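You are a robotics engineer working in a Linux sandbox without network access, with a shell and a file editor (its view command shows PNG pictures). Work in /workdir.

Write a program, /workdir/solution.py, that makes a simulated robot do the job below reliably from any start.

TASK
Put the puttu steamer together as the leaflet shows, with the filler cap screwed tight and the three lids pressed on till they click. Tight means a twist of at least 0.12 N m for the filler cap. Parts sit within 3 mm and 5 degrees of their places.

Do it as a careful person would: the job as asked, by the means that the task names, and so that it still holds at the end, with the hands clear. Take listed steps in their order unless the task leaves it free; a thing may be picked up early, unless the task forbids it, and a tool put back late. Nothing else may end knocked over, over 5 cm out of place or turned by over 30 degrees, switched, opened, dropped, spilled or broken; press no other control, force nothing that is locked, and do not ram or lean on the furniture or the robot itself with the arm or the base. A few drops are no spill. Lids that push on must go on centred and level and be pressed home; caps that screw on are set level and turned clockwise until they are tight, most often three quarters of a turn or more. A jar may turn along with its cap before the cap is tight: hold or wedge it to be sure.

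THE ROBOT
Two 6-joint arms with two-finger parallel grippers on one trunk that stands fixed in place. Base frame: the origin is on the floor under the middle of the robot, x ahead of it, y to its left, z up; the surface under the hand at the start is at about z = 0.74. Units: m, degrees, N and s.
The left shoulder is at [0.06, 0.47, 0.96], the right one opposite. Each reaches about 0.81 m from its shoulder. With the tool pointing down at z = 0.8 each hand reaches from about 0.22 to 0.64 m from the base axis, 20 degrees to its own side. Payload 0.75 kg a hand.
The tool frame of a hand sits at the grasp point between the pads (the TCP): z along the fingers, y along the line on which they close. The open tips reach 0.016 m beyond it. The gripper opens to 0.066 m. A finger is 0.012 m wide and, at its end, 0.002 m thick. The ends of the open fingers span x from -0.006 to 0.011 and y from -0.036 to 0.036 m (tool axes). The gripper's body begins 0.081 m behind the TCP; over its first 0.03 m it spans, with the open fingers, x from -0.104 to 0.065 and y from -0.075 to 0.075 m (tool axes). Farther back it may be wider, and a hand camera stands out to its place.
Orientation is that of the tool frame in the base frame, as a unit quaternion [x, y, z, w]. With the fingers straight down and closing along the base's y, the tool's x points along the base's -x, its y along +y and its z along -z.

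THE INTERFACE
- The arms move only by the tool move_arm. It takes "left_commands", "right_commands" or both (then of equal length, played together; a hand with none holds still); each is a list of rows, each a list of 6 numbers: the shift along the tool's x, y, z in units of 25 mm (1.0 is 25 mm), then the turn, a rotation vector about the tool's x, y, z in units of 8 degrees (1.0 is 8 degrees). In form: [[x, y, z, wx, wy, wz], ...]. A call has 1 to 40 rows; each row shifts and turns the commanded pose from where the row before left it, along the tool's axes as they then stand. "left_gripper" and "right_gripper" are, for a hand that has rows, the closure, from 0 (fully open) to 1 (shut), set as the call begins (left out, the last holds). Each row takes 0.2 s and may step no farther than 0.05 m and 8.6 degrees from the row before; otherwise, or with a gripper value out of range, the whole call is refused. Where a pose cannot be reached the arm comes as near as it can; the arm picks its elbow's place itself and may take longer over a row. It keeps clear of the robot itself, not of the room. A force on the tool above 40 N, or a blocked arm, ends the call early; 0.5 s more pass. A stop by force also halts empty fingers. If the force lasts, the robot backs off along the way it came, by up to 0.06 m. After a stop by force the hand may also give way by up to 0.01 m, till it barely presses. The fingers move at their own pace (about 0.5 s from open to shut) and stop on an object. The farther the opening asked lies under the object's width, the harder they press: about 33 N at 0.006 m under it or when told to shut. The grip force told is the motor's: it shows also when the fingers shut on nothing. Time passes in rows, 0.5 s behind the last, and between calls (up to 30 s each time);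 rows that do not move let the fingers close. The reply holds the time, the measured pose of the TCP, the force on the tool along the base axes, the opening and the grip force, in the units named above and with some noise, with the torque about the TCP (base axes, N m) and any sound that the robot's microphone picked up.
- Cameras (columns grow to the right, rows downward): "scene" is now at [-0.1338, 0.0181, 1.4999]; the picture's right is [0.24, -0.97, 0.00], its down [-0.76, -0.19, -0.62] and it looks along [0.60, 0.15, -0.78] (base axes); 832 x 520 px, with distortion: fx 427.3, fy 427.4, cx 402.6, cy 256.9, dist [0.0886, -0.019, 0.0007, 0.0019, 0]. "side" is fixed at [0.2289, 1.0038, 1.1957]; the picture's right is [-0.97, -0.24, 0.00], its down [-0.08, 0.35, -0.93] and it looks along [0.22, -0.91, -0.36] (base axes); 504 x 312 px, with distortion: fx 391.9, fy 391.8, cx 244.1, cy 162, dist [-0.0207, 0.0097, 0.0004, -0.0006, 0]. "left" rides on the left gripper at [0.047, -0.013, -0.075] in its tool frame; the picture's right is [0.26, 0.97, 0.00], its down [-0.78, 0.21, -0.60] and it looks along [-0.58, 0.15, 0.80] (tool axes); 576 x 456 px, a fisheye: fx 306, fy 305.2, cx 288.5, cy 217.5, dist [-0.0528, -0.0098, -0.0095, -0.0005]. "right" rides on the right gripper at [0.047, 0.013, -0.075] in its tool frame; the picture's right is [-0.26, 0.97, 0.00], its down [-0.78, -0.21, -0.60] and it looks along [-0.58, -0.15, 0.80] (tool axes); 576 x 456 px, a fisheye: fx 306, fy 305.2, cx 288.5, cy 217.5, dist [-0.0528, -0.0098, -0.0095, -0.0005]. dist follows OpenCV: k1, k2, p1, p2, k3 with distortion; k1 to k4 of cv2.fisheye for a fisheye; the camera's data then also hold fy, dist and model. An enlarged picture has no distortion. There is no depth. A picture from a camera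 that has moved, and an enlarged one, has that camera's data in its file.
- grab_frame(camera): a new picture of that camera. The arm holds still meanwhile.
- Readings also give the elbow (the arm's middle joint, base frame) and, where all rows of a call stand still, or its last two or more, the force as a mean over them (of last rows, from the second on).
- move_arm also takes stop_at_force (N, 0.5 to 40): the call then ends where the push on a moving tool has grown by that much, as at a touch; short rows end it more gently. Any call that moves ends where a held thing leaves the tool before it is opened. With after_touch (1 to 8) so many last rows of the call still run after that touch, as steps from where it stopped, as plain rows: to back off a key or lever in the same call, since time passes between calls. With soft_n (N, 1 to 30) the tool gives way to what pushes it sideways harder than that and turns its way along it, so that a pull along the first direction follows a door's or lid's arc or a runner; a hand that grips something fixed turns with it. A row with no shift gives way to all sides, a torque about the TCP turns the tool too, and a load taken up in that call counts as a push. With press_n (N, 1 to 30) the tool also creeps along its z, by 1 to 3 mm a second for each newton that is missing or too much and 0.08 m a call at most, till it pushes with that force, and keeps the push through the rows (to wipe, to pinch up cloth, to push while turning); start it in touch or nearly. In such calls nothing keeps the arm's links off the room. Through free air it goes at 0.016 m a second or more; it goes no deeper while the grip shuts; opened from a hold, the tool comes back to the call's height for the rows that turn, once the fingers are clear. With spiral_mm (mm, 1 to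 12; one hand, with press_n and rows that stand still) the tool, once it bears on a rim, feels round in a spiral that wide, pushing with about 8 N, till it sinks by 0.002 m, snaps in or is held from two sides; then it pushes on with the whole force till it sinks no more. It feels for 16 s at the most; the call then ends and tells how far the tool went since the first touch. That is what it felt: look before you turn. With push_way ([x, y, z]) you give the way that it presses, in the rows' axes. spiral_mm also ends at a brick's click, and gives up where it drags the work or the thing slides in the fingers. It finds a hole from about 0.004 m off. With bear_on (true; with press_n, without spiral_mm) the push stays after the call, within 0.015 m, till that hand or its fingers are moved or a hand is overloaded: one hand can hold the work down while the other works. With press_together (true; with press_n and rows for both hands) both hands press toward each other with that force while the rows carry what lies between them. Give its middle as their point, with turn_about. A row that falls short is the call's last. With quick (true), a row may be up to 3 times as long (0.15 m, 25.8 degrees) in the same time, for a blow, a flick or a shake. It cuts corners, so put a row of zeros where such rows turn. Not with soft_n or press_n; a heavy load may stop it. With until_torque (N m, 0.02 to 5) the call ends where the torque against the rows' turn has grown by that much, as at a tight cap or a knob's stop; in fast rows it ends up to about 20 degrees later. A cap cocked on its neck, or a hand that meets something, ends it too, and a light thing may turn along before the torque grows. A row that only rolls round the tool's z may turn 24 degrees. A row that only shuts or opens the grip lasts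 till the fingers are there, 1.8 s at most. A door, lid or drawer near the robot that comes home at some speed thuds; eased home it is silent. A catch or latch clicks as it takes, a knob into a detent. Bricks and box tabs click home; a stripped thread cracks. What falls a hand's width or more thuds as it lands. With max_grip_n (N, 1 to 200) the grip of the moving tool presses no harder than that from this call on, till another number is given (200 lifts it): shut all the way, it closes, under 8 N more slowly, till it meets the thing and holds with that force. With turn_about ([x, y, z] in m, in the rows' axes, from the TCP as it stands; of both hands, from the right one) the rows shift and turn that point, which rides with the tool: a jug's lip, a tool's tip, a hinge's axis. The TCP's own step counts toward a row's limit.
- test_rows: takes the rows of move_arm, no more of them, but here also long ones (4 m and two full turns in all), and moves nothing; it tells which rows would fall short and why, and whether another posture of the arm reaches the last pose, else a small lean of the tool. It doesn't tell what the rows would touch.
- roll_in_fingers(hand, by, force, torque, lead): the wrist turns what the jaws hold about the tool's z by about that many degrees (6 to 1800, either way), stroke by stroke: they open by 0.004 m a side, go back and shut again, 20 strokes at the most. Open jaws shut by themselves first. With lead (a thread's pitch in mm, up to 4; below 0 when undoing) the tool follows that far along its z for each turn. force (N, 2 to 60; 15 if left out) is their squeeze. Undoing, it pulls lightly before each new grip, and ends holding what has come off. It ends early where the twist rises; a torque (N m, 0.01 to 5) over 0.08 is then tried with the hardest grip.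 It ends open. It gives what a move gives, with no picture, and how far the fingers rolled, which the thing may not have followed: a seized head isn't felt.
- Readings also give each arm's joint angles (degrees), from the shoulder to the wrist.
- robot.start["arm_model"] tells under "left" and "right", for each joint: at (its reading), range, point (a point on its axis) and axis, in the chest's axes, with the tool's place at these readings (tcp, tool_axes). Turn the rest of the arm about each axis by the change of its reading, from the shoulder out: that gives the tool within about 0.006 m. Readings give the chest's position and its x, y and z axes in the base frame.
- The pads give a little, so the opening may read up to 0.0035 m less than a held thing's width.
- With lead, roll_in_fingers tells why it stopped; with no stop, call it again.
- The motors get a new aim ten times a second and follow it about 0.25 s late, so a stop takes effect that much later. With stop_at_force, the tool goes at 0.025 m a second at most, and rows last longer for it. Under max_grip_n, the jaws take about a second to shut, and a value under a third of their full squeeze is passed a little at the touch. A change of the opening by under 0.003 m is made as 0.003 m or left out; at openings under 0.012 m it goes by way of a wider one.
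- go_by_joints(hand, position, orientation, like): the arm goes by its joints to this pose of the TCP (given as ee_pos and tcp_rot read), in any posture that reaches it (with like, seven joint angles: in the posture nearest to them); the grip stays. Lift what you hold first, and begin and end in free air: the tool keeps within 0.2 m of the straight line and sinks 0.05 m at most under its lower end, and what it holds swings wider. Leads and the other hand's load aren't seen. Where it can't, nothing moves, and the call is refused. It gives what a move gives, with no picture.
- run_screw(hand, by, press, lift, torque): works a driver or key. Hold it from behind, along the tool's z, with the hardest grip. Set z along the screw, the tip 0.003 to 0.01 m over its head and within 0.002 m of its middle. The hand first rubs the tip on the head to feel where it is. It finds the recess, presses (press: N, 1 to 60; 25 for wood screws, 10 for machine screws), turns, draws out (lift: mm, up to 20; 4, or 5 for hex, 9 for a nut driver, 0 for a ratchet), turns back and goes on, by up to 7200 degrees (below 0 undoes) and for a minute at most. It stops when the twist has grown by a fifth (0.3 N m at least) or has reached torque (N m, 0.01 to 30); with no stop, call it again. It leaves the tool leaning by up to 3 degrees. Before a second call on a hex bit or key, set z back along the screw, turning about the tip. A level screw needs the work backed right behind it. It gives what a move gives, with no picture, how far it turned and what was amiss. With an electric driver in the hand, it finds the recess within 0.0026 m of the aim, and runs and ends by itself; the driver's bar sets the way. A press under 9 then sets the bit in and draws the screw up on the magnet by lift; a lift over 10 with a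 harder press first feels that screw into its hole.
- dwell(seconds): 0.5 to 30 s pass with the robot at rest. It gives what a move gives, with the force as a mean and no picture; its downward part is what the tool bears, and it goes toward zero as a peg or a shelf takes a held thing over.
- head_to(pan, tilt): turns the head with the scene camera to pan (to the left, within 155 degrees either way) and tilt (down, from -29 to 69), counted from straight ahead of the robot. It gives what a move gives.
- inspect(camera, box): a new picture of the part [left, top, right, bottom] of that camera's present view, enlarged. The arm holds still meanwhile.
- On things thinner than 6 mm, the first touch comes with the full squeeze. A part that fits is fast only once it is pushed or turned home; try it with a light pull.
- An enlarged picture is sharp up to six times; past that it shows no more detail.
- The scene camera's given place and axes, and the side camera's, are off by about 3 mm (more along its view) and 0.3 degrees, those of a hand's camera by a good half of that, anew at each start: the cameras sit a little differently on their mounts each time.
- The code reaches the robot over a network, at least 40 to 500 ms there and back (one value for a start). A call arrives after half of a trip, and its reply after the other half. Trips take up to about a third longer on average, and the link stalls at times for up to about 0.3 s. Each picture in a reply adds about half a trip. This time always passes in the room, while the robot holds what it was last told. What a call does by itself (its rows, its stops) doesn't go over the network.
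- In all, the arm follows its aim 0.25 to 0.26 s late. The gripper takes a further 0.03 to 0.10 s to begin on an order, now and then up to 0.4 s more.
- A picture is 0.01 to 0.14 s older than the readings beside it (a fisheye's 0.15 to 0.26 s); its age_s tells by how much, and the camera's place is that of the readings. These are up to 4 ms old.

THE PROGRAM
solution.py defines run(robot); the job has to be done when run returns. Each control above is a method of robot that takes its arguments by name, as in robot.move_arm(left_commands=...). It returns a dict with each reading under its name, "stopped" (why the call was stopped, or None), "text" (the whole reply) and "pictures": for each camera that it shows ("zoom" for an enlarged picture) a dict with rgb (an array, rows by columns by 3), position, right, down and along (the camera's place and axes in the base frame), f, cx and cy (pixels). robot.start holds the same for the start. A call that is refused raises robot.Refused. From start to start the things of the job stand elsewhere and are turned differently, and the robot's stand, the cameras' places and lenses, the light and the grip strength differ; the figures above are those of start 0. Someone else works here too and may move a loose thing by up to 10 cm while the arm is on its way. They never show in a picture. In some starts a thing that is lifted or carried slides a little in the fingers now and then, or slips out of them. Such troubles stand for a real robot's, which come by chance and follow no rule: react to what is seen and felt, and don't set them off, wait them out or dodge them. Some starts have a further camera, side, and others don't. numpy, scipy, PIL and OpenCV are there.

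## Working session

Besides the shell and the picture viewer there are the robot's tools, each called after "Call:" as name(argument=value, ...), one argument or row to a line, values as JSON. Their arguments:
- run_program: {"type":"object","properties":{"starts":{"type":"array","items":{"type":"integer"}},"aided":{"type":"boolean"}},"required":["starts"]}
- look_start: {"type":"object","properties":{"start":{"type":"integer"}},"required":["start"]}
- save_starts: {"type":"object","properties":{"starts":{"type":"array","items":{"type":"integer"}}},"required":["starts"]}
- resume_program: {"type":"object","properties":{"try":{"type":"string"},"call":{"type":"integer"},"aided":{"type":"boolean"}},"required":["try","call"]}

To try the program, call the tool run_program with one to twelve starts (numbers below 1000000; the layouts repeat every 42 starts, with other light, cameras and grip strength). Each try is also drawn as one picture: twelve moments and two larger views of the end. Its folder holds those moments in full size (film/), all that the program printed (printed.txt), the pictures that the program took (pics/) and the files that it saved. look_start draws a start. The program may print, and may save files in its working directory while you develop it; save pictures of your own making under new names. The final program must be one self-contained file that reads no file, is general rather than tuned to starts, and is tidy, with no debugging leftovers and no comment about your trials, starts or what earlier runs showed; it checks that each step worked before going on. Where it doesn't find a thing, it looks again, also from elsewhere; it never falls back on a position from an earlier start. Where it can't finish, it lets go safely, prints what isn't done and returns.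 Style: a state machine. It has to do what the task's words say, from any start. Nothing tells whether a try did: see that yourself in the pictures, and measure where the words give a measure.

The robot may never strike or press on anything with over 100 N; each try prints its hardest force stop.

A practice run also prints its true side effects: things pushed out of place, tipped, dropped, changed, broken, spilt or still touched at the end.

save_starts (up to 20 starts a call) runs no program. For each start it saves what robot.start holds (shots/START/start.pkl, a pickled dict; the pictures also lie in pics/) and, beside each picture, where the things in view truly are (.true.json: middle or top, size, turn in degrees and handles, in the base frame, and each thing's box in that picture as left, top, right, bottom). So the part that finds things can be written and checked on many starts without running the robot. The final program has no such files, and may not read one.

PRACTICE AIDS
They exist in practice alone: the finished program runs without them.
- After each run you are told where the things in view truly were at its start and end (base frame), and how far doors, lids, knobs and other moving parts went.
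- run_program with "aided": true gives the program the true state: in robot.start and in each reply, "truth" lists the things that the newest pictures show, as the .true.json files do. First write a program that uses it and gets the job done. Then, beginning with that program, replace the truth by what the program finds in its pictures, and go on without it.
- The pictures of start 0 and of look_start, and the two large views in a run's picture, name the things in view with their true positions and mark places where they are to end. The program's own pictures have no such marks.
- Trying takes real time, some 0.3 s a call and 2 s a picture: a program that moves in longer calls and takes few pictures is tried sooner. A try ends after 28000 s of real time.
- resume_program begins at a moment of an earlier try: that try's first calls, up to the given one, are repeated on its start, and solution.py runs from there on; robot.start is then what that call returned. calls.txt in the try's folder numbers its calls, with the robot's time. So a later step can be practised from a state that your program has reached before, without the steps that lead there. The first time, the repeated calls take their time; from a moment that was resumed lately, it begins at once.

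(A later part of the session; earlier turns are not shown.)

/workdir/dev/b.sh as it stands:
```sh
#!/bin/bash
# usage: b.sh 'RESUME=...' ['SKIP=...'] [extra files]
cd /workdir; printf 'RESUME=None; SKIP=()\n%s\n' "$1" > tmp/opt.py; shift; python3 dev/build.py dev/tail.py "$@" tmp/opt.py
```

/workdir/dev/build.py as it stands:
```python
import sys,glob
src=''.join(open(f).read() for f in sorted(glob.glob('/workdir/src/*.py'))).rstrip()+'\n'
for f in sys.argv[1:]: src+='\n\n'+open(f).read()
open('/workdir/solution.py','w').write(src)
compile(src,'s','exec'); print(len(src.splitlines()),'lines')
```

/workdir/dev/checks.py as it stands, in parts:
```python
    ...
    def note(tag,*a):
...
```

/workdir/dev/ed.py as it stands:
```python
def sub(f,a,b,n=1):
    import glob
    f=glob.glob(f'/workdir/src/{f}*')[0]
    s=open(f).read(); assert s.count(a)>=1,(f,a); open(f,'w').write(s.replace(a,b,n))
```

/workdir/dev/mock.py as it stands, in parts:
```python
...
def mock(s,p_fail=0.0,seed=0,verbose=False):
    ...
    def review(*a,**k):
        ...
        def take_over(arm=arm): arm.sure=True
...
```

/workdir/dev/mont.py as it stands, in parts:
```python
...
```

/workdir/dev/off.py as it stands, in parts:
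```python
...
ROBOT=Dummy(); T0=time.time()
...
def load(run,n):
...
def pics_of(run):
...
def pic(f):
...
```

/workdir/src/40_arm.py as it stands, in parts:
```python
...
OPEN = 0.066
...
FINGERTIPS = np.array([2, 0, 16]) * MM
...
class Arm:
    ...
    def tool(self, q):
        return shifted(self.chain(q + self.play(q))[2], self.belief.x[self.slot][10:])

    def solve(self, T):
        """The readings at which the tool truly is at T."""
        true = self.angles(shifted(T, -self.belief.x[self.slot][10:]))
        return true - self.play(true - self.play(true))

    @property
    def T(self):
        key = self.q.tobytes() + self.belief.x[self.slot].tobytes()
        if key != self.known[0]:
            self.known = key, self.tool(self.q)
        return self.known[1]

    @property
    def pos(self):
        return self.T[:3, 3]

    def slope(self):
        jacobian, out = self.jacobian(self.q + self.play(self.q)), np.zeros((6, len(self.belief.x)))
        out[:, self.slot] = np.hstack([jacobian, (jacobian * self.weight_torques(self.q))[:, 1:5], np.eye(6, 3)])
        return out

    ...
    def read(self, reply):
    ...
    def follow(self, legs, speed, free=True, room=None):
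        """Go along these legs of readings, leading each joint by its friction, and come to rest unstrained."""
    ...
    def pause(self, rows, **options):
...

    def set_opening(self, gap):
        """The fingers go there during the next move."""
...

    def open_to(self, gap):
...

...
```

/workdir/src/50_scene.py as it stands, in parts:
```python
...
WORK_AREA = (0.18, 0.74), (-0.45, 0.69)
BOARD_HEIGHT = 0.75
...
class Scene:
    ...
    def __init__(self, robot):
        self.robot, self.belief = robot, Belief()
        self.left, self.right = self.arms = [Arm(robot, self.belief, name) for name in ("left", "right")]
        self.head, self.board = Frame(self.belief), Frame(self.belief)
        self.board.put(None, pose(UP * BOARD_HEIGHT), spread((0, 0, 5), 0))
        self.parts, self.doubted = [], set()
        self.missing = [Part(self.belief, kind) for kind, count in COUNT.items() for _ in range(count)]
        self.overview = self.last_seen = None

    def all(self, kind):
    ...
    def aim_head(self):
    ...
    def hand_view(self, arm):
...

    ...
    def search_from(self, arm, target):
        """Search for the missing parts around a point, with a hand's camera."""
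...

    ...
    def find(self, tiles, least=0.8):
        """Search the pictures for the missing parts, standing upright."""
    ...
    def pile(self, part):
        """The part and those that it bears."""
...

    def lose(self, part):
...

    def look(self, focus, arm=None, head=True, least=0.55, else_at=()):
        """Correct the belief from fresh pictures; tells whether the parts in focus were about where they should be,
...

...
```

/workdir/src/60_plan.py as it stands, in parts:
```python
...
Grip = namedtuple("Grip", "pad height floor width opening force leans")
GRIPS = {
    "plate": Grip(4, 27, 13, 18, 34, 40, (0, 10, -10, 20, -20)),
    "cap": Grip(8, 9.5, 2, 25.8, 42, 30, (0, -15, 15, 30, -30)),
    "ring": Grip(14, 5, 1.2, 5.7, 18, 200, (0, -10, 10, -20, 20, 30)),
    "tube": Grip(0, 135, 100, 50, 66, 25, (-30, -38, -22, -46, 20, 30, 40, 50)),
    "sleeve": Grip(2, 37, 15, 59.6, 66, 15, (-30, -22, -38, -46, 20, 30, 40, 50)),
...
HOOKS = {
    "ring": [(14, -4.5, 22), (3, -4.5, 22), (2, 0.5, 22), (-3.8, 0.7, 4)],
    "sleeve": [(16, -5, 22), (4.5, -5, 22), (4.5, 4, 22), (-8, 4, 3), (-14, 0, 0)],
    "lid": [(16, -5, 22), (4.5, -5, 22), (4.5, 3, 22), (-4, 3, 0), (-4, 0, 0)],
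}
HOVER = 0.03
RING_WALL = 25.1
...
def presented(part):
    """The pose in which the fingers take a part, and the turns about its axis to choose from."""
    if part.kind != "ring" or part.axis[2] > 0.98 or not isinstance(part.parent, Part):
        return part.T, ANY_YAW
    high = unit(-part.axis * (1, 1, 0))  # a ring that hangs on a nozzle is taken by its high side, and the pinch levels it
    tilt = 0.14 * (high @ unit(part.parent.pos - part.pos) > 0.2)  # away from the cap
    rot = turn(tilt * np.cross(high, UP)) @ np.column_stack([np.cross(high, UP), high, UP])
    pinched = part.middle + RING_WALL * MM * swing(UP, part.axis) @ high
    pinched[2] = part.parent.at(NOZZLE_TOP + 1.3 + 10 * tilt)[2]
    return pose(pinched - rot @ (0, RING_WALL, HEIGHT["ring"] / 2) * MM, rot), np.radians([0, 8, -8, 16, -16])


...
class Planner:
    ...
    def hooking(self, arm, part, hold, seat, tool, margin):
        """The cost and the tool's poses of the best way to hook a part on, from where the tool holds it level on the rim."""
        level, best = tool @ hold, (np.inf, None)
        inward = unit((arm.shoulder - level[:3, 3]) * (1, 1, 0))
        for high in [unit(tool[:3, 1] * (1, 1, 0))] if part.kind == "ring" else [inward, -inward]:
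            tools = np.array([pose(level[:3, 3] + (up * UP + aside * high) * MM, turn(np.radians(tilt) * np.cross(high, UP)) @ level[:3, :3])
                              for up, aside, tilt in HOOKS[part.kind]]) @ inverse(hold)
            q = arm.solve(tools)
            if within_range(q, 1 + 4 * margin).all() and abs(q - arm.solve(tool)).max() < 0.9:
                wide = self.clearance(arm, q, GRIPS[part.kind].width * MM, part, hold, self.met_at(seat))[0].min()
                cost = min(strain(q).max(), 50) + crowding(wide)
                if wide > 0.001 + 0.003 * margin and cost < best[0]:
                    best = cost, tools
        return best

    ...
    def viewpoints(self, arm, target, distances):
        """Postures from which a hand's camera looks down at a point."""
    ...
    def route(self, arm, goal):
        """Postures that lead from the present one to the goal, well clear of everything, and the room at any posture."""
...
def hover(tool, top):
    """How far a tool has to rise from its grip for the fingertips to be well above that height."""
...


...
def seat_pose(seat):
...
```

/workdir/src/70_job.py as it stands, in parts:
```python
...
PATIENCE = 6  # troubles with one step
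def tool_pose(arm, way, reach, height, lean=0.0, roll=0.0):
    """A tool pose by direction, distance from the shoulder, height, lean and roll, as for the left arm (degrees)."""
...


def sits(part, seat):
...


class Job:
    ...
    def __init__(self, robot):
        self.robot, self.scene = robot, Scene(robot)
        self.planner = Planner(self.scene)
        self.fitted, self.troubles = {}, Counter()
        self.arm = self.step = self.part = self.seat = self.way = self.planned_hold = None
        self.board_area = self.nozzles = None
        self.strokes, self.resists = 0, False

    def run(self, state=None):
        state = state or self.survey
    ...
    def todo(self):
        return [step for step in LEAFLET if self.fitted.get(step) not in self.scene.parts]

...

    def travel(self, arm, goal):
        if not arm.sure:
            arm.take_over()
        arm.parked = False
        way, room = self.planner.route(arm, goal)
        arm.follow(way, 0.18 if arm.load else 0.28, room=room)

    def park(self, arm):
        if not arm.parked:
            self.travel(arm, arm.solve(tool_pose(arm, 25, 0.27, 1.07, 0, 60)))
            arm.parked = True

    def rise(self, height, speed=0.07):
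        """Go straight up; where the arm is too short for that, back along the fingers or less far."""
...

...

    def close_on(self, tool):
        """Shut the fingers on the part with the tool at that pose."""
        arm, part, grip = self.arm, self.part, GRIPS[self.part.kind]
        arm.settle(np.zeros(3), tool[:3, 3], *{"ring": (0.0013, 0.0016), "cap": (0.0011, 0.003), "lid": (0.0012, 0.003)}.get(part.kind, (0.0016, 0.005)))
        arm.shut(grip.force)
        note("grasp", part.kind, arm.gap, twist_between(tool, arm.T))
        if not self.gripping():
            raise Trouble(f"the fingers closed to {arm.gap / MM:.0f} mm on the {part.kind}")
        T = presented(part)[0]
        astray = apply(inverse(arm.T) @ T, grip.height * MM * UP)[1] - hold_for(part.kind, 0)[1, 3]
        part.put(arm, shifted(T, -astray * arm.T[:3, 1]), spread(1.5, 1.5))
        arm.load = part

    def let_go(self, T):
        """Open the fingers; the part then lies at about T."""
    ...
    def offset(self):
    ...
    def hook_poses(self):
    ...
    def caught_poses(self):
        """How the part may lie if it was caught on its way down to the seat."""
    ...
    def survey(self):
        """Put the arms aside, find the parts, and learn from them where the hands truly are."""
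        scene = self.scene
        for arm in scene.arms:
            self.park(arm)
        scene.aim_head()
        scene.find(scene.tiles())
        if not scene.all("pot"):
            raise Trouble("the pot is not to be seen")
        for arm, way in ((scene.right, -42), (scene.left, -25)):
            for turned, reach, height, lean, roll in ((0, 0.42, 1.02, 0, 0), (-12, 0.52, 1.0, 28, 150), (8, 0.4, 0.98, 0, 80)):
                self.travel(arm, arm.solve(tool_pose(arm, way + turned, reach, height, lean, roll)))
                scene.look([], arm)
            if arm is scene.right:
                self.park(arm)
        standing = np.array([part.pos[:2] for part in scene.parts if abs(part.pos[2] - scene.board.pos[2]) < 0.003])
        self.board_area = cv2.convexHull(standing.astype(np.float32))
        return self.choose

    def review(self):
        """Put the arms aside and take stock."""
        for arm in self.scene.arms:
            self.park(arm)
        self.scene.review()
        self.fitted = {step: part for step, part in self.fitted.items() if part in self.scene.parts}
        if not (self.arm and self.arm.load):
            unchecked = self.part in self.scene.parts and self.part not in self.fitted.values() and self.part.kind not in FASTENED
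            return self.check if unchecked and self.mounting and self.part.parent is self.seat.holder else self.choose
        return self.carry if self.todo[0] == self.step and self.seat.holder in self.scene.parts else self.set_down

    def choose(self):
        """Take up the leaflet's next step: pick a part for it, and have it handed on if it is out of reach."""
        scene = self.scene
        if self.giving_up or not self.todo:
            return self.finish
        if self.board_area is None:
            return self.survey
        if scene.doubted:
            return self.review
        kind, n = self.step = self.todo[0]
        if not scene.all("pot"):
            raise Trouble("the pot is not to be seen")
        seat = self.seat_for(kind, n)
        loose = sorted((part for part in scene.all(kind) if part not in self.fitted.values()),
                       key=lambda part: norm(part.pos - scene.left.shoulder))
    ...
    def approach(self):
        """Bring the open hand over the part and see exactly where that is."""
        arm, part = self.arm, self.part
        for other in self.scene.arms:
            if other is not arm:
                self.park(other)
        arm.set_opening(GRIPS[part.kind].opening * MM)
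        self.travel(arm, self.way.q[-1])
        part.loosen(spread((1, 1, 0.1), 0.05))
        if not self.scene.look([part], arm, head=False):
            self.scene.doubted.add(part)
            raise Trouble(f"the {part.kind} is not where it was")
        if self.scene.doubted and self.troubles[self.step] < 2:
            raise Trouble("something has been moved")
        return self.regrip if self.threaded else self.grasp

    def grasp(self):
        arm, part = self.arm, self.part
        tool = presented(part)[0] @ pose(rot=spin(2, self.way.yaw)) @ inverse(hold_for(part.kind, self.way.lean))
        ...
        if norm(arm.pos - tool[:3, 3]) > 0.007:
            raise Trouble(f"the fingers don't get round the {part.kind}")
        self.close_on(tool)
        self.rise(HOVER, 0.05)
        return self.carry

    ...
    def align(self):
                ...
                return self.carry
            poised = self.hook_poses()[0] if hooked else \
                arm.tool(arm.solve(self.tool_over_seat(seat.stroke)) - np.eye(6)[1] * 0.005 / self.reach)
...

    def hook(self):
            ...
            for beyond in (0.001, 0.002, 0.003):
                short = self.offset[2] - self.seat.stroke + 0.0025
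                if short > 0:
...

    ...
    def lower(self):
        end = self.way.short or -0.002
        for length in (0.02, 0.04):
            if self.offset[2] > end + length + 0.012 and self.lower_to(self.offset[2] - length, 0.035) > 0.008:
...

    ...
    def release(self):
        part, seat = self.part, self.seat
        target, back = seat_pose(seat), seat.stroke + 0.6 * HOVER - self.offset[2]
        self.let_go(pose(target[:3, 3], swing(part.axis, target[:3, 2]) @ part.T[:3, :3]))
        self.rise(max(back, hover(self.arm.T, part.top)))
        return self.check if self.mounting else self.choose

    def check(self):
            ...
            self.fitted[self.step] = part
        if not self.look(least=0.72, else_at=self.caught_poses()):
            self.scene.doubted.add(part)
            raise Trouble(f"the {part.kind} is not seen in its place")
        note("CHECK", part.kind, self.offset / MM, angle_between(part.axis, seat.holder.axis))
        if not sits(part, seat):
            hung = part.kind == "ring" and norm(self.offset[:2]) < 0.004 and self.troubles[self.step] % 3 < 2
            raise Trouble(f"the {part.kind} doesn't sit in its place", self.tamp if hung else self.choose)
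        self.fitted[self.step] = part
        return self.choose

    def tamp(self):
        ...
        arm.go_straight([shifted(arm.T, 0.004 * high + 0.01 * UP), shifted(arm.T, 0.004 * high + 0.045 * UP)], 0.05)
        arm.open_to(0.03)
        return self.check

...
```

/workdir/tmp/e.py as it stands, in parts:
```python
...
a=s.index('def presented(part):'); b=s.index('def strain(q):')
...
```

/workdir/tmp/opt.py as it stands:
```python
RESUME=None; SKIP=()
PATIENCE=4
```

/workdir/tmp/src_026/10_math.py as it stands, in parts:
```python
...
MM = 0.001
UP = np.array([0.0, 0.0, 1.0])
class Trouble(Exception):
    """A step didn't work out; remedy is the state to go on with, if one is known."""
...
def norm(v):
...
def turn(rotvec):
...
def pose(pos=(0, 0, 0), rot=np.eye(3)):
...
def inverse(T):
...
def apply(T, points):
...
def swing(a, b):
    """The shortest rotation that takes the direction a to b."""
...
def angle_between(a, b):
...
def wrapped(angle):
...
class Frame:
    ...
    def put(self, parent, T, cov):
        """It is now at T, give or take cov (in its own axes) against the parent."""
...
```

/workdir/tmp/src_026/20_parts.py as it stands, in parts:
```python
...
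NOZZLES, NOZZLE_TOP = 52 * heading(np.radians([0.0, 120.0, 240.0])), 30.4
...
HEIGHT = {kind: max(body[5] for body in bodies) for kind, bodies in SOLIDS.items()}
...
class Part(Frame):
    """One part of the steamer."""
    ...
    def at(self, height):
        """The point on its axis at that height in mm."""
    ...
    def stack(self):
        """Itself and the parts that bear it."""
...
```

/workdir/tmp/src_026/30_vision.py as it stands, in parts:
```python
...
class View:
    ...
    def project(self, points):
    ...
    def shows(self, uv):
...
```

```bash
cd /workdir; python3 - <<'EOF'
import json,glob,collections
names=collections.defaultdict(list)
for f in glob.glob('shots/*/pics/*.true.json'):
    d=json.load(open(f))
    L=d if isinstance(d,list) else d.get('things',d)
    for t in (L if isinstance(L,list) else L.values()):
        names[t['name'].rstrip('0123456789 _')].append(t)
for k,v in names.items(): print(k,len(v),{a:b for a,b in v[0].items() if a!='box'})
EOF
ls shots/3/pics; python3 dev/mont.py tmp/m.png 2 1 shots/3/pics/000_scene.png shots/3/pics/000_side.png shots/34/pics/000_scene.png start0/pics/000_side.png
```

```text
puttu pot 160 {'name': 'puttu pot', 'centre': [0.478, 0.18, 0.794], 'size': [0.188, 0.188, 0.085], 'yaw': 91.0, 'tilt': 0, 'foot_top_z': [0.752, 0.837]}
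nozzle plate 160 {'name': 'nozzle plate', 'centre': [0.5, 0.399, 0.774], 'size': [0.174, 0.174, 0.045], 'yaw': -74.0, 'tilt': 0, 'foot_top_z': [0.752, 0.797]}
sealing ring 480 {'name': 'sealing ring', 'centre': [0.303, 0.464, 0.755], 'size': [0.056, 0.056, 0.007], 'yaw': -7.0, 'tilt': 0, 'foot_top_z': [0.752, 0.759]}
puttu tube 480 {'name': 'puttu tube', 'centre': [0.675, 0.01, 0.81], 'size': [0.056, 0.056, 0.15], 'yaw': 17.0, 'tilt': 45, 'foot_top_z': [0.734, 0.886]}
coir sleeve 480 {'name': 'coir sleeve', 'centre': [0.445, 0.02, 0.777], 'size': [0.06, 0.06, 0.05], 'yaw': 91.0, 'tilt': 0, 'foot_top_z': [0.752, 0.802]}
stemmed sieve 480 {'name': 'stemmed sieve', 'centre': [0.515, 0.555, 0.814], 'size': [0.042, 0.042, 0.124], 'yaw': 74.0, 'tilt': 0, 'foot_top_z': [0.752, 0.876]}
filler cap 160 {'name': 'filler cap', 'centre': [0.356, 0.175, 0.759], 'size': [0.026, 0.025, 0.014], 'yaw': 97.0, 'tilt': 0, 'foot_top_z': [0.752, 0.766]}
tube lid 160 {'name': 'tube lid', 'centre': [0.338, 0.1, 0.765], 'size': [0.057, 0.057, 0.026], 'yaw': 87.0, 'tilt': 0, 'foot_top_z': [0.752, 0.777]}
000_left.json
000_left.png
000_left.true.json
000_right.json
000_right.png
000_right.true.json
000_scene.json
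000_scene.png
000_scene.true.json
000_side.json
000_side.png
000_side.true.json
```

View /workdir/tmp/m.png

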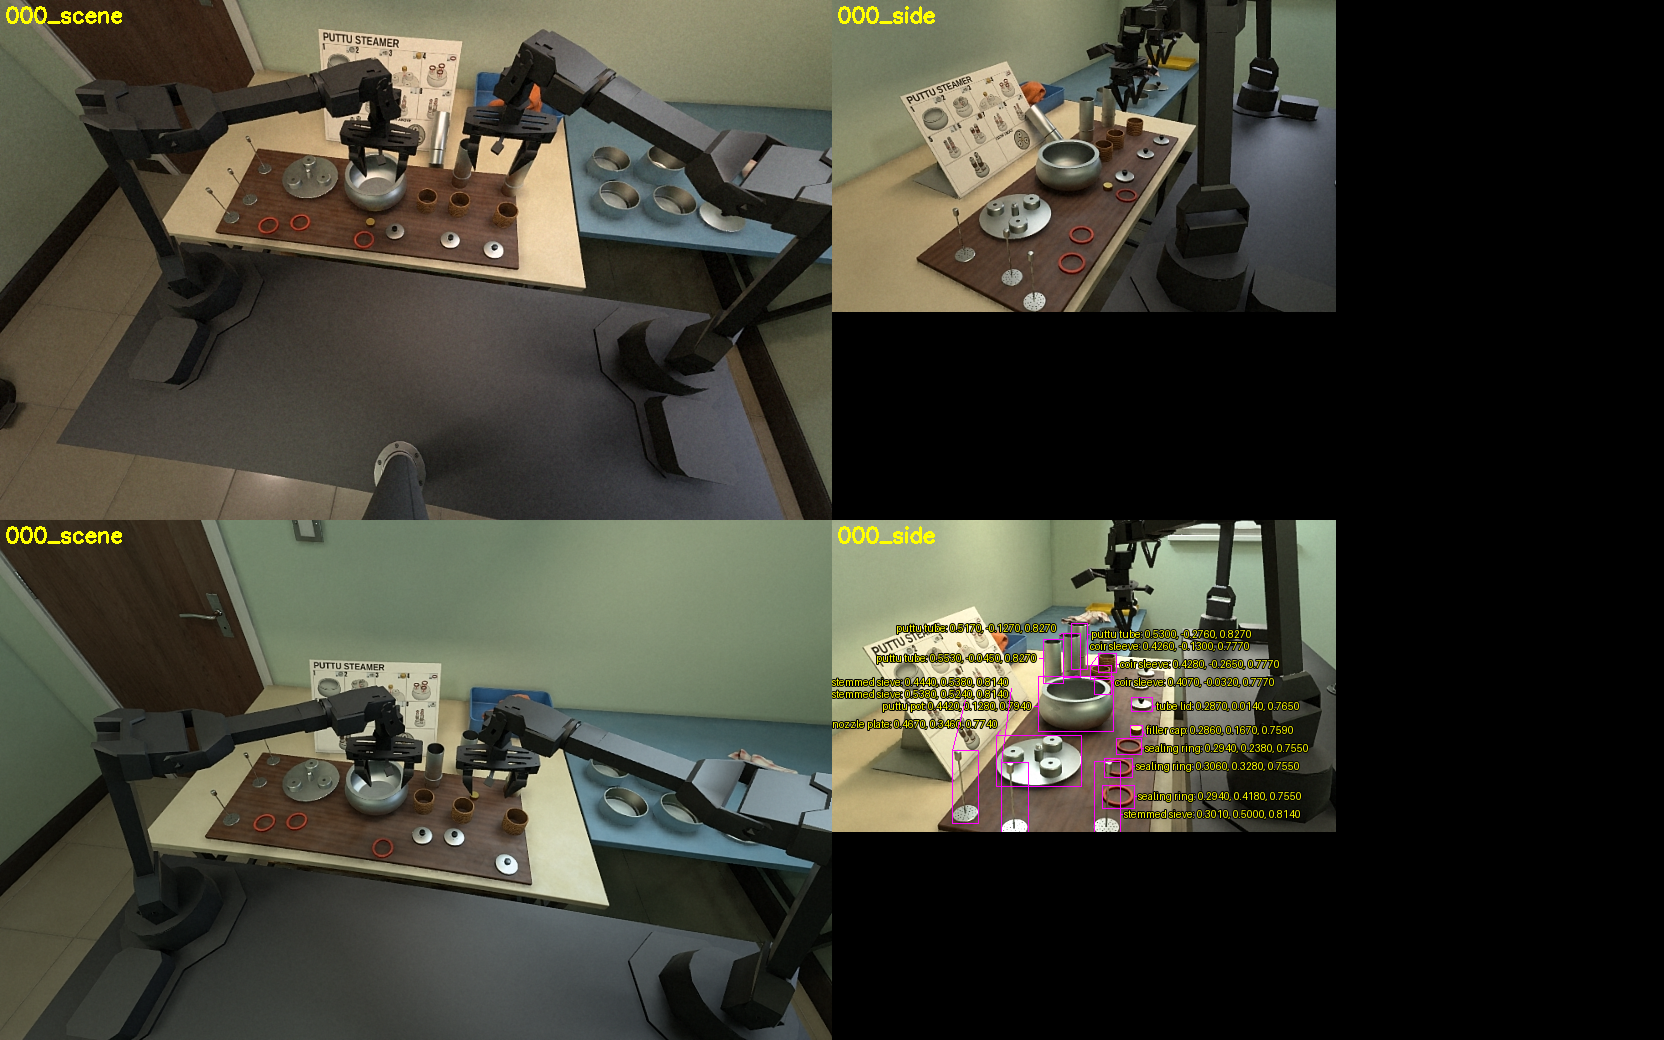

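```bash
cd /workdir; cat > tmp/e3.py <<'EOF'
import sys; sys.path.insert(0,'dev')
from ed import sub
sub('60','Grip(14, 5, 1.2, 5.7,','Grip(14, 6.9, 1.2, 5.7,')
sub('60','(-3.8, 0.7, 4)]','(-4.6, 0.5, 2)]')
sub('60','''    pinched[2] = part.parent.at(NOZZLE_TOP + 1.3 + 10 * tilt)[2]
    return pose(pinched - rot @ (0, RING_WALL, HEIGHT["ring"] / 2) * MM, rot), np.radians([0, 8, -8, 16, -16])
''','''    pinched[2] = max(pinched[2] - 0.002, part.parent.at(NOZZLE_TOP - 0.6 + 10 * tilt)[2])
    return pose(pinched - rot @ (0, RING_WALL, HEIGHT["ring"] / 2) * MM, rot), np.radians([0, 8, -8, 16, -16])


def bare(hold):
    """How much of a held part stands out below the fingertips (mm)."""
    return apply(inverse(hold), FINGERTIPS)[2] / MM
''')
sub('60','''            tools = np.array([pose(level[:3, 3] + (up * UP + aside * high) * MM, turn(np.radians(tilt) * np.cross(high, UP)) @ level[:3, :3])
                              for up, aside, tilt in HOOKS[part.kind]]) @ inverse(hold)''','''            tools = np.array([pose(level[:3, 3] + (max(up, -bare(hold) - 0.4) * UP + aside * high) * MM,
                                   turn(np.radians(tilt) * np.cross(high, UP)) @ level[:3, :3])
                              for up, aside, tilt in HOOKS[part.kind]]) @ inverse(hold)''')
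sub('70','''{"ring": (0.0013, 0.0016),''','''{"ring": (0.0022, 0.0008),''')
sub('70','''short = self.offset[2] - self.seat.stroke + 0.0025''','''short = self.offset[2] - self.seat.stroke + min(bare(self.hold) - 0.2, 3.2) * MM''')
sub('70','''            poised = self.hook_poses()[0]''','''            if hooked and bare(self.hold) < 1.8 and self.troubles[self.step] < PATIENCE - 1:
                raise Trouble(f"the {part.kind} lies too deep in the fingers", self.set_down)
            poised = self.hook_poses()[0]''')
sub('70','''        end = self.way.short or -0.002
''','''        end = self.way.short or (0.0015 if self.part.kind == "ring" else -0.002)
''')
sub('70','''        self.close_on(tool)
        self.rise(HOVER, 0.05)
''','''        caught = part.parent is self.seat.holder and self.mounting
        self.close_on(tool)
        self.rise(HOVER + caught * max(self.seat.stroke - self.offset[2] - 0.012, 0), 0.05)
''')
sub('70','''        part, seat = self.part, self.seat
        target, back = seat_pose(seat), seat.stroke + 0.6 * HOVER - self.offset[2]
        self.let_go(pose(target[:3, 3], swing(part.axis, target[:3, 2]) @ part.T[:3, :3]))
        self.rise(max(back, hover(self.arm.T, part.top)))
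        return self.check if self.mounting else self.choose
''','''        back = self.seat.stroke + 0.6 * HOVER - self.offset[2]
        self.let_go(self.seated)
        self.rise(max(back, hover(self.arm.T, self.part.top)))
        if not self.mounting:
            return self.choose
        self.clear_view()
        return self.check
''')
sub('70','''    def close_on(self''','''    def clear_view(self):
        """Open the fingers wide, out of the camera's way."""
        self.arm.set_opening(OPEN)
        self.arm.pause(2)

    def close_on(self''')
sub('70','''        arm.open_to(0.03)
''','''        self.clear_view()
''')
sub('70','''    @property
    def threaded(self):''','''    @property
    def seated(self):
        """The part's pose if it sits in its place."""
        target = seat_pose(self.seat)
        return pose(target[:3, 3], swing(self.part.axis, target[:3, 2]) @ self.part.T[:3, :3])

    @property
    def threaded(self):''')
sub('70','''        if not self.look(least=0.72, else_at=self.caught_poses()):
            self.scene.doubted.add(part)
            raise Trouble(f"the {part.kind} is not seen in its place")
        note("CHECK", part.kind, self.offset / MM, angle_between(part.axis, seat.holder.axis))
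        if not sits(part, seat):
            hung = part.kind == "ring" and norm(self.offset[:2]) < 0.004 and self.troubles[self.step] % 3 < 2
            raise Trouble(f"the {part.kind} doesn't sit in its place", self.tamp if hung else self.choose)
        self.fitted[self.step] = part
        return self.choose
''','''        part.put(seat.holder, self.seated, part.slack)
        self.looks += 1
        if not self.look(least=0.55 if part.kind == "sieve" else 0.72, else_at=self.caught_poses()):
            part.put(seat.holder, self.seated, part.slack)
            if self.looks < 3:
                return self.look_again
            self.scene.doubted.add(part)
            raise Trouble(f"the {part.kind} is not seen in its place")
        tilt = angle_between(part.axis, seat.holder.axis)
        note("CHECK", part.kind, self.offset / MM, tilt)
        if sits(part, seat):
            self.fitted[self.step] = part
            return self.choose
        if part.kind != "ring" and self.looks < 2:
            return self.look_again
        wedged = part.kind == "ring" and norm(self.offset[:2]) < 0.004 and tilt < 19 + 4 * (self.troubles[self.step] % 2)
        raise Trouble(f"the {part.kind} doesn't sit in its place", self.tamp if wedged else self.choose)

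    def look_again(self):
        """Bring the hand's camera over the seat from another side."""
        arm = self.arm
        postures = self.planner.viewpoints(arm, seat_pose(self.seat)[:3, 3] + self.seat.stroke * UP, (0.08, 0.12, 0.18))
        if postures:
            self.travel(arm, max(postures, key=lambda q: abs(wrapped(q[5] - arm.q[5]))))
        return self.check
''')
sub('70','''        self.arm.set_opening(OPEN)
        self.arm.pause(2)
''','''        self.arm.set_opening(OPEN)
        self.arm.pause(2)
        self.looks = 0
''')
sub('70','''        self.strokes, self.resists = 0, False

''','''        self.strokes, self.resists, self.looks = 0, False, 0

''')
sub('70','''        self.board_area = cv2.convexHull(standing.astype(np.float32))
        return self.choose
''','''        self.board_area = cv2.convexHull(standing.astype(np.float32))
        return self.search if scene.missing else self.choose
''')
sub('70','''        self.scene.review()
        self.fitted = {step''','''        self.scene.review()
        return self.search if self.scene.missing and not self.giving_up else self.resume

    def search(self):
        """Look for the missing parts with the hands' cameras, first around where one was last seen."""
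        scene = self.scene
        targets = [np.array([x, y, scene.board.pos[2]]) for x, y in
                   itertools.product(*(np.linspace(low + 0.09, high - 0.09, int((high - low) / 0.16)) for low, high in WORK_AREA))]
        for target in sorted(targets, key=lambda target: norm(target - scene.last_seen)):
            for arm in sorted(scene.arms, key=lambda arm: norm(target - arm.shoulder)):
                postures = scene.missing and not arm.load and self.planner.viewpoints(arm, target, (0.2, 0.29))
                if postures:
                    arm.set_opening(OPEN)
                    self.travel(arm, min(postures, key=lambda q: abs(q[5] - arm.q[5])))
                    scene.search_from(arm, target)
                    break
        return self.resume

    def resume(self):
        """Go on from where things are now."""
        self.fitted = {step''')
sub('70','''        if not arm.sure:
            arm.take_over()
        arm.parked = False
''','''        """Move an arm through free air, with the other one put aside."""
        if not arm.sure:
            arm.take_over()
        arm.parked = False
''')
sub('70','''        for other in self.scene.arms:
            if other is not arm:
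                self.park(other)
        arm.set_opening(GRIPS[part.kind].opening * MM)
''','''        arm.set_opening(GRIPS[part.kind].opening * MM)
''')
sub('70','''    def travel(self, arm, goal):
        """Move an arm through free air, with the other one put aside."""
        if not arm.sure:
            arm.take_over()
        arm.parked = False
        way, room = self.planner.route(arm, goal)
        arm.follow(way, 0.18 if arm.load else 0.28, room=room)

    def park(self, arm):
        if not arm.parked:
            self.travel(arm, arm.solve(tool_pose(arm, 25, 0.27, 1.07, 0, 60)))
            arm.parked = True
''','''    def fly(self, arm, goal):
        if not arm.sure:
            arm.take_over()
        way, room = self.planner.route(arm, goal)
        arm.parked = False
        arm.follow(way, 0.18 if arm.load else 0.28, room=room)

    def park(self, *arms):
        for arm in arms:
            if not arm.parked:
                self.fly(arm, arm.solve(tool_pose(arm, 25, 0.27, 1.07, 0, 60)))
                arm.parked = True

    def travel(self, arm, goal):
        """Move an arm through free air, with the other one put aside."""
        self.park(*(other for other in self.scene.arms if other is not arm))
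        self.fly(arm, goal)
''')
sub('70','''        for arm in scene.arms:
            self.park(arm)
        scene.aim_head()''','''        self.park(*scene.arms)
        scene.aim_head()''')
sub('70','''            if arm is scene.right:
                self.park(arm)
''','')
sub('70','''        for arm in self.scene.arms:
            self.park(arm)
''','''        self.park(*self.scene.arms)
''',2)
sub('50','''        self.overview = self.last_seen = None
''','''        self.overview, self.last_seen = None, np.r_[np.mean(WORK_AREA, 1), BOARD_HEIGHT]
''')
EOF
python3 tmp/e3.py; cat dev/mock.py; python3 dev/mock.py 0.1 0 5 2>&1 | tail -30
```

```text
# the real state machine on ideal arms, with injected troubles: finds exceptions and endless loops
exec(open('/workdir/dev/dry.py').read().split("if __name__")[0])
import random
def mock(s,p_fail=0.0,seed=0,verbose=False):
    rnd=random.Random(seed); t0=time.time(); states=[]
    job=Job(Fake(pickle.load(open(f'/workdir/shots/{s}/start.pkl','rb')))); sc=job.scene; sc.board.put(None,pose(UP*.752),spread(0,0))
    home={}
    def first(*a,**k):
        for kind,c in truth(s):
            p=[p for p in sc.missing if p.kind==kind][0]; sc.stand(p,c); sc.missing.remove(p); sc.parts.append(p)
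        lid=sc.all('lid')[0].pos
        for k,p in enumerate([p for p in sc.missing if p.kind=='lid']):
            sc.stand(p,(lid[0]-.01,lid[1]-.11*(k+1)-.06*(s==18))); sc.missing.remove(p); sc.parts.append(p)
        for p in sc.parts: home[p]=p.pos
        sc.find=again
    def again(*a,**k):
        for p in list(sc.missing): sc.stand(p,home[p]); sc.missing.remove(p); sc.parts.append(p)
    def review(*a,**k):
        for p in sc.doubted:
            if p in sc.parts and p.parent is sc.board: sc.lose(p)
        sc.doubted=set(); again()
    sc.find=first; sc.aim_head=lambda:None; sc.tiles=lambda:[]; sc.review=review
    sc.look=lambda *a,**k: rnd.random()>p_fail
    for arm in sc.arms:
        def take_over(arm=arm): arm.sure=True
        def send(aims,arm=arm,**o):
            assert np.isfinite(np.array(aims,float)).all()
            job.rows=getattr(job,'rows',0)+len(aims)+2.5
            arm.aim=np.array(aims[-1]); q=arm.aim-arm.hang(arm.aim)
            st=states[-1]
            if st in('screw','tighten','press','start_thread'): q=np.r_[arm.q[:5],q[5]]
            arm.q=q; arm.torque=np.array([0,0,.3*(job.strokes>2)])
            if st=='press' and rnd.random()<.5: arm.heard='snap'
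            arm.gap=GRIPS[job.part.kind].width*MM if arm.closure==1 and (arm.gap>0 ) else OPEN*(1-arm.closure)
            if arm.load and st in('carry','grasp') and rnd.random()<p_fail/2: arm.gap=0; raise Trouble('slipped')
            if rnd.random()<p_fail/8: raise Trouble('stopped')
            return {'stopped':None}
        arm.send=send; arm.take_over=take_over; arm.settle=lambda *a,**k:None
    def nt(tag,*a):
        if tag=='state':
            states.append(a[1].__name__)
            if len(states)>900: raise SystemExit('LOOP '+' '.join(states[-30:]))
            if a[1].__name__=='enter' :
                job.arm.q=job.arm.solve(job.tool_over_seat(job.seat.stroke-.004))
    globals()['note']=nt
    import io,contextlib
    out=io.StringIO()
    with contextlib.redirect_stdout(out): job.run()
    L=out.getvalue().splitlines()
    print(s,len(states),'states',{k:v for k,v in Counter(states).items() if k in('set_down','make_room','review','recover','tamp','search')},len(L)-1,'troubles:',L[-1][:30],'cpu %.0fs sim %.0fs'%(time.time()-t0,job.rows*.2), 'load' if job.arm and job.arm.load else '',flush=True)
    if verbose or 'Not' in L[-1] or p_fail==0 and len(L)>1: print('   '+'\n   '.join(L[-9:-1]))
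if __name__=='__main__':
    for s in sys.argv[2:]: mock(int(s),float(sys.argv[1]),int(s))
0 258 states {'recover': 10, 'review': 10, 'set_down': 1, 'make_room': 4} 15 troubles: Not done: lid 2, lid 3 cpu 143s sim 867s 
   carry: slipped
   align: the lid is not seen in the hand over its place
   carry: no way to seat the lid
   choose: no way to bring a lid to its place
   choose: no way to bring a lid to its place
   choose: no way to bring a lid to its place
   choose: no way to bring a lid to its place
   choose: no way to bring a lid to its place
5 226 states {'recover': 12, 'review': 10, 'set_down': 2, 'make_room': 3} 16 troubles: Not done: sleeve 2, sleeve 3,  cpu 103s sim 750s 
   approach: the sleeve is not where it was
   align: the sleeve is not seen in the hand over its place
   carry: no way to seat the sleeve
   choose: no way to bring a sleeve to its place
   choose: no way to bring a sleeve to its place
   choose: no way to bring a sleeve to its place
   grasp: slipped
   choose: no way to bring a sleeve to its place
```

```bash
cd /workdir; python3 - <<'EOF'
import sys; sys.path.insert(0,'dev')
from ed import sub
sub('70','''for step, part in self.fitted.items() if part in self.scene.parts}''','''for step, part in self.fitted.items() if part in self.scene.parts and part.stack[1:]}''')
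sub('70','''if self.fitted.get(step) not in self.scene.parts]''','''if step not in self.fitted]''')
s=open('dev/mock.py').read().replace("p.parent is sc.board: sc.lose(p)","p.parent is sc.board and p.kind!='pot': sc.lose(p)")
open('dev/mock.py','w').write(s)
EOF
(python3 dev/mock.py 0.1 0 > tmp/m0.txt 2>&1 &  python3 dev/mock.py 0.1 5 > tmp/m5.txt 2>&1; wait); cat tmp/m0.txt tmp/m5.txt
cat > tmp/t_search.py <<'EOF'
exec(open('/workdir/dev/off.py').read())
def note(tag,*a):
    if tag=='confirm': print('   ',tag,a[1],a[2])
for run in sys.argv[1:]:
    L=open(f'/workdir/runs/{run}/log.txt').read().splitlines()
    ns=[int(l.split()[0]) for l in L if ' state grasp ' in l][:12:2]
    P_=pics_of(run)
    for n in ns:
        job=load(run,n); sc=job.scene; arm=job.arm
        ROBOT.grab_frame=lambda **k:{'pictures':{arm.name:pic(P_[n])}}
        view=sc.hand_view(arm)
        for p in list(sc.parts):
            uv=view.project(p.skin)
            if view.shows(uv).mean()>.9 and p.parent is sc.board and len(sc.pile(p))==1:
                job=load(run,n); s2=job.scene; q=[o for o in s2.parts if o.slot==p.slot][0]; was=q.pos; s2.lose(q); t=time.time()
                s2.search_from(job.arm,was+(.04,-.03,0))
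                print(n,p.kind,'dist %.2f'%norm(was-arm.camera.pos),'found' if not s2.missing else 'MISSED',(q.pos-was)/MM if not s2.missing else '','%.1fs'%(time.time()-t))
EOF
python3 tmp/t_search.py 026_start52 026_start54 | grep -v confirm
```

```text
0 233 states {'recover': 9, 'review': 9} 9 troubles: The steamer is put together. cpu 52s sim 826s 
5 305 states {'recover': 14, 'review': 13, 'set_down': 1} 15 troubles: The steamer is put together. cpu 69s sim 1084s 
223 tube dist 0.28 found [-1.07  0.19 -0.9 ] 0.4s
223 sleeve dist 0.29 found [-0.2  -0.06 -0.32] 0.4s
223 lid dist 0.30 found [ 0.16 -0.07  0.76] 0.4s
223 lid dist 0.33 found [0.19 0.48 0.8 ] 0.4s
253 tube dist 0.28 found [ 1.05 -0.01  0.09] 0.6s
253 sleeve dist 0.29 found [-0.15 -0.24 -0.43] 0.5s
253 sleeve dist 0.40 found [-0.13  0.3  -0.  ] 0.4s
253 lid dist 0.29 found [0.09 0.08 0.87] 0.5s
253 lid dist 0.32 found [0.05 0.69 0.91] 0.4s
253 lid dist 0.38 found [-0.04  1.22  0.82] 0.4s
293 tube dist 0.28 found [ 0.05  0.03 -0.01] 0.5s
293 sieve dist 0.37 found [-0.18  0.43  0.2 ] 0.4s
174 tube dist 0.28 found [-0.13 -0.22 -0.12] 0.4s
174 sleeve dist 0.31 found [-0.63 -0.73 -0.25] 0.4s
205 tube dist 0.28 found [-0.09 -0.26 -0.15] 0.4s
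205 sleeve dist 0.30 found [-0.43 -0.1  -0.26] 0.4s
205 lid dist 0.38 found [ 0.95 -0.54  0.55] 0.4s
234 sleeve dist 0.18 found [-0.09 -0.1  -0.06] 0.4s
234 lid dist 0.24 found [0.09 0.2  0.23] 0.4s
234 lid dist 0.24 found [0.38 0.19 0.61] 0.4s
```

```bash
cd /workdir; cat > tmp/t_fp.py <<'EOF'
exec(open('/workdir/dev/off.py').read())
def note(tag,*a):
    if tag=='confirm': print('   ',tag,a[0],a[1],a[2])
for run in sys.argv[1:]:
    L=open(f'/workdir/runs/{run}/log.txt').read().splitlines()
    ns=[int(l.split()[0]) for l in L if ' state grasp ' in l][::3]
    P_=pics_of(run)
    for n in ns:
        job=load(run,n); sc=job.scene; arm=job.arm
        ROBOT.grab_frame=lambda **k:{'pictures':{arm.name:pic(P_[n])}}
        sc.missing+=[Part(sc.belief,k) for k in ('cap','ring','tube','sleeve','sieve','lid')]
        view=sc.hand_view(arm); t=time.time()
        c=arm.pos
        sc.find([(view,np.add.outer(c[:2],(-.2,.2)))])
        print(n,len(sc.missing),'%.1fs'%(time.time()-t))
EOF
python3 tmp/t_fp.py 026_start52 026_start61 2>&1 | tail -40
```

```text
46 6 0.7s
166 6 0.6s
223 6 0.7s
275 6 0.6s
325 6 0.6s
381 6 0.6s
435 6 0.7s
494 6 0.6s
33 6 0.6s
130 6 0.6s
187 6 0.7s
240 6 0.6s
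305 6 0.7s
358 6 0.7s
423 6 0.6s
```

```bash
cd /workdir; dev/b.sh "SKIP=('cap','tube','sleeve','sieve','lid')
def finish(self): return None
Job.finish=finish"
```

```text
2008 lines
```

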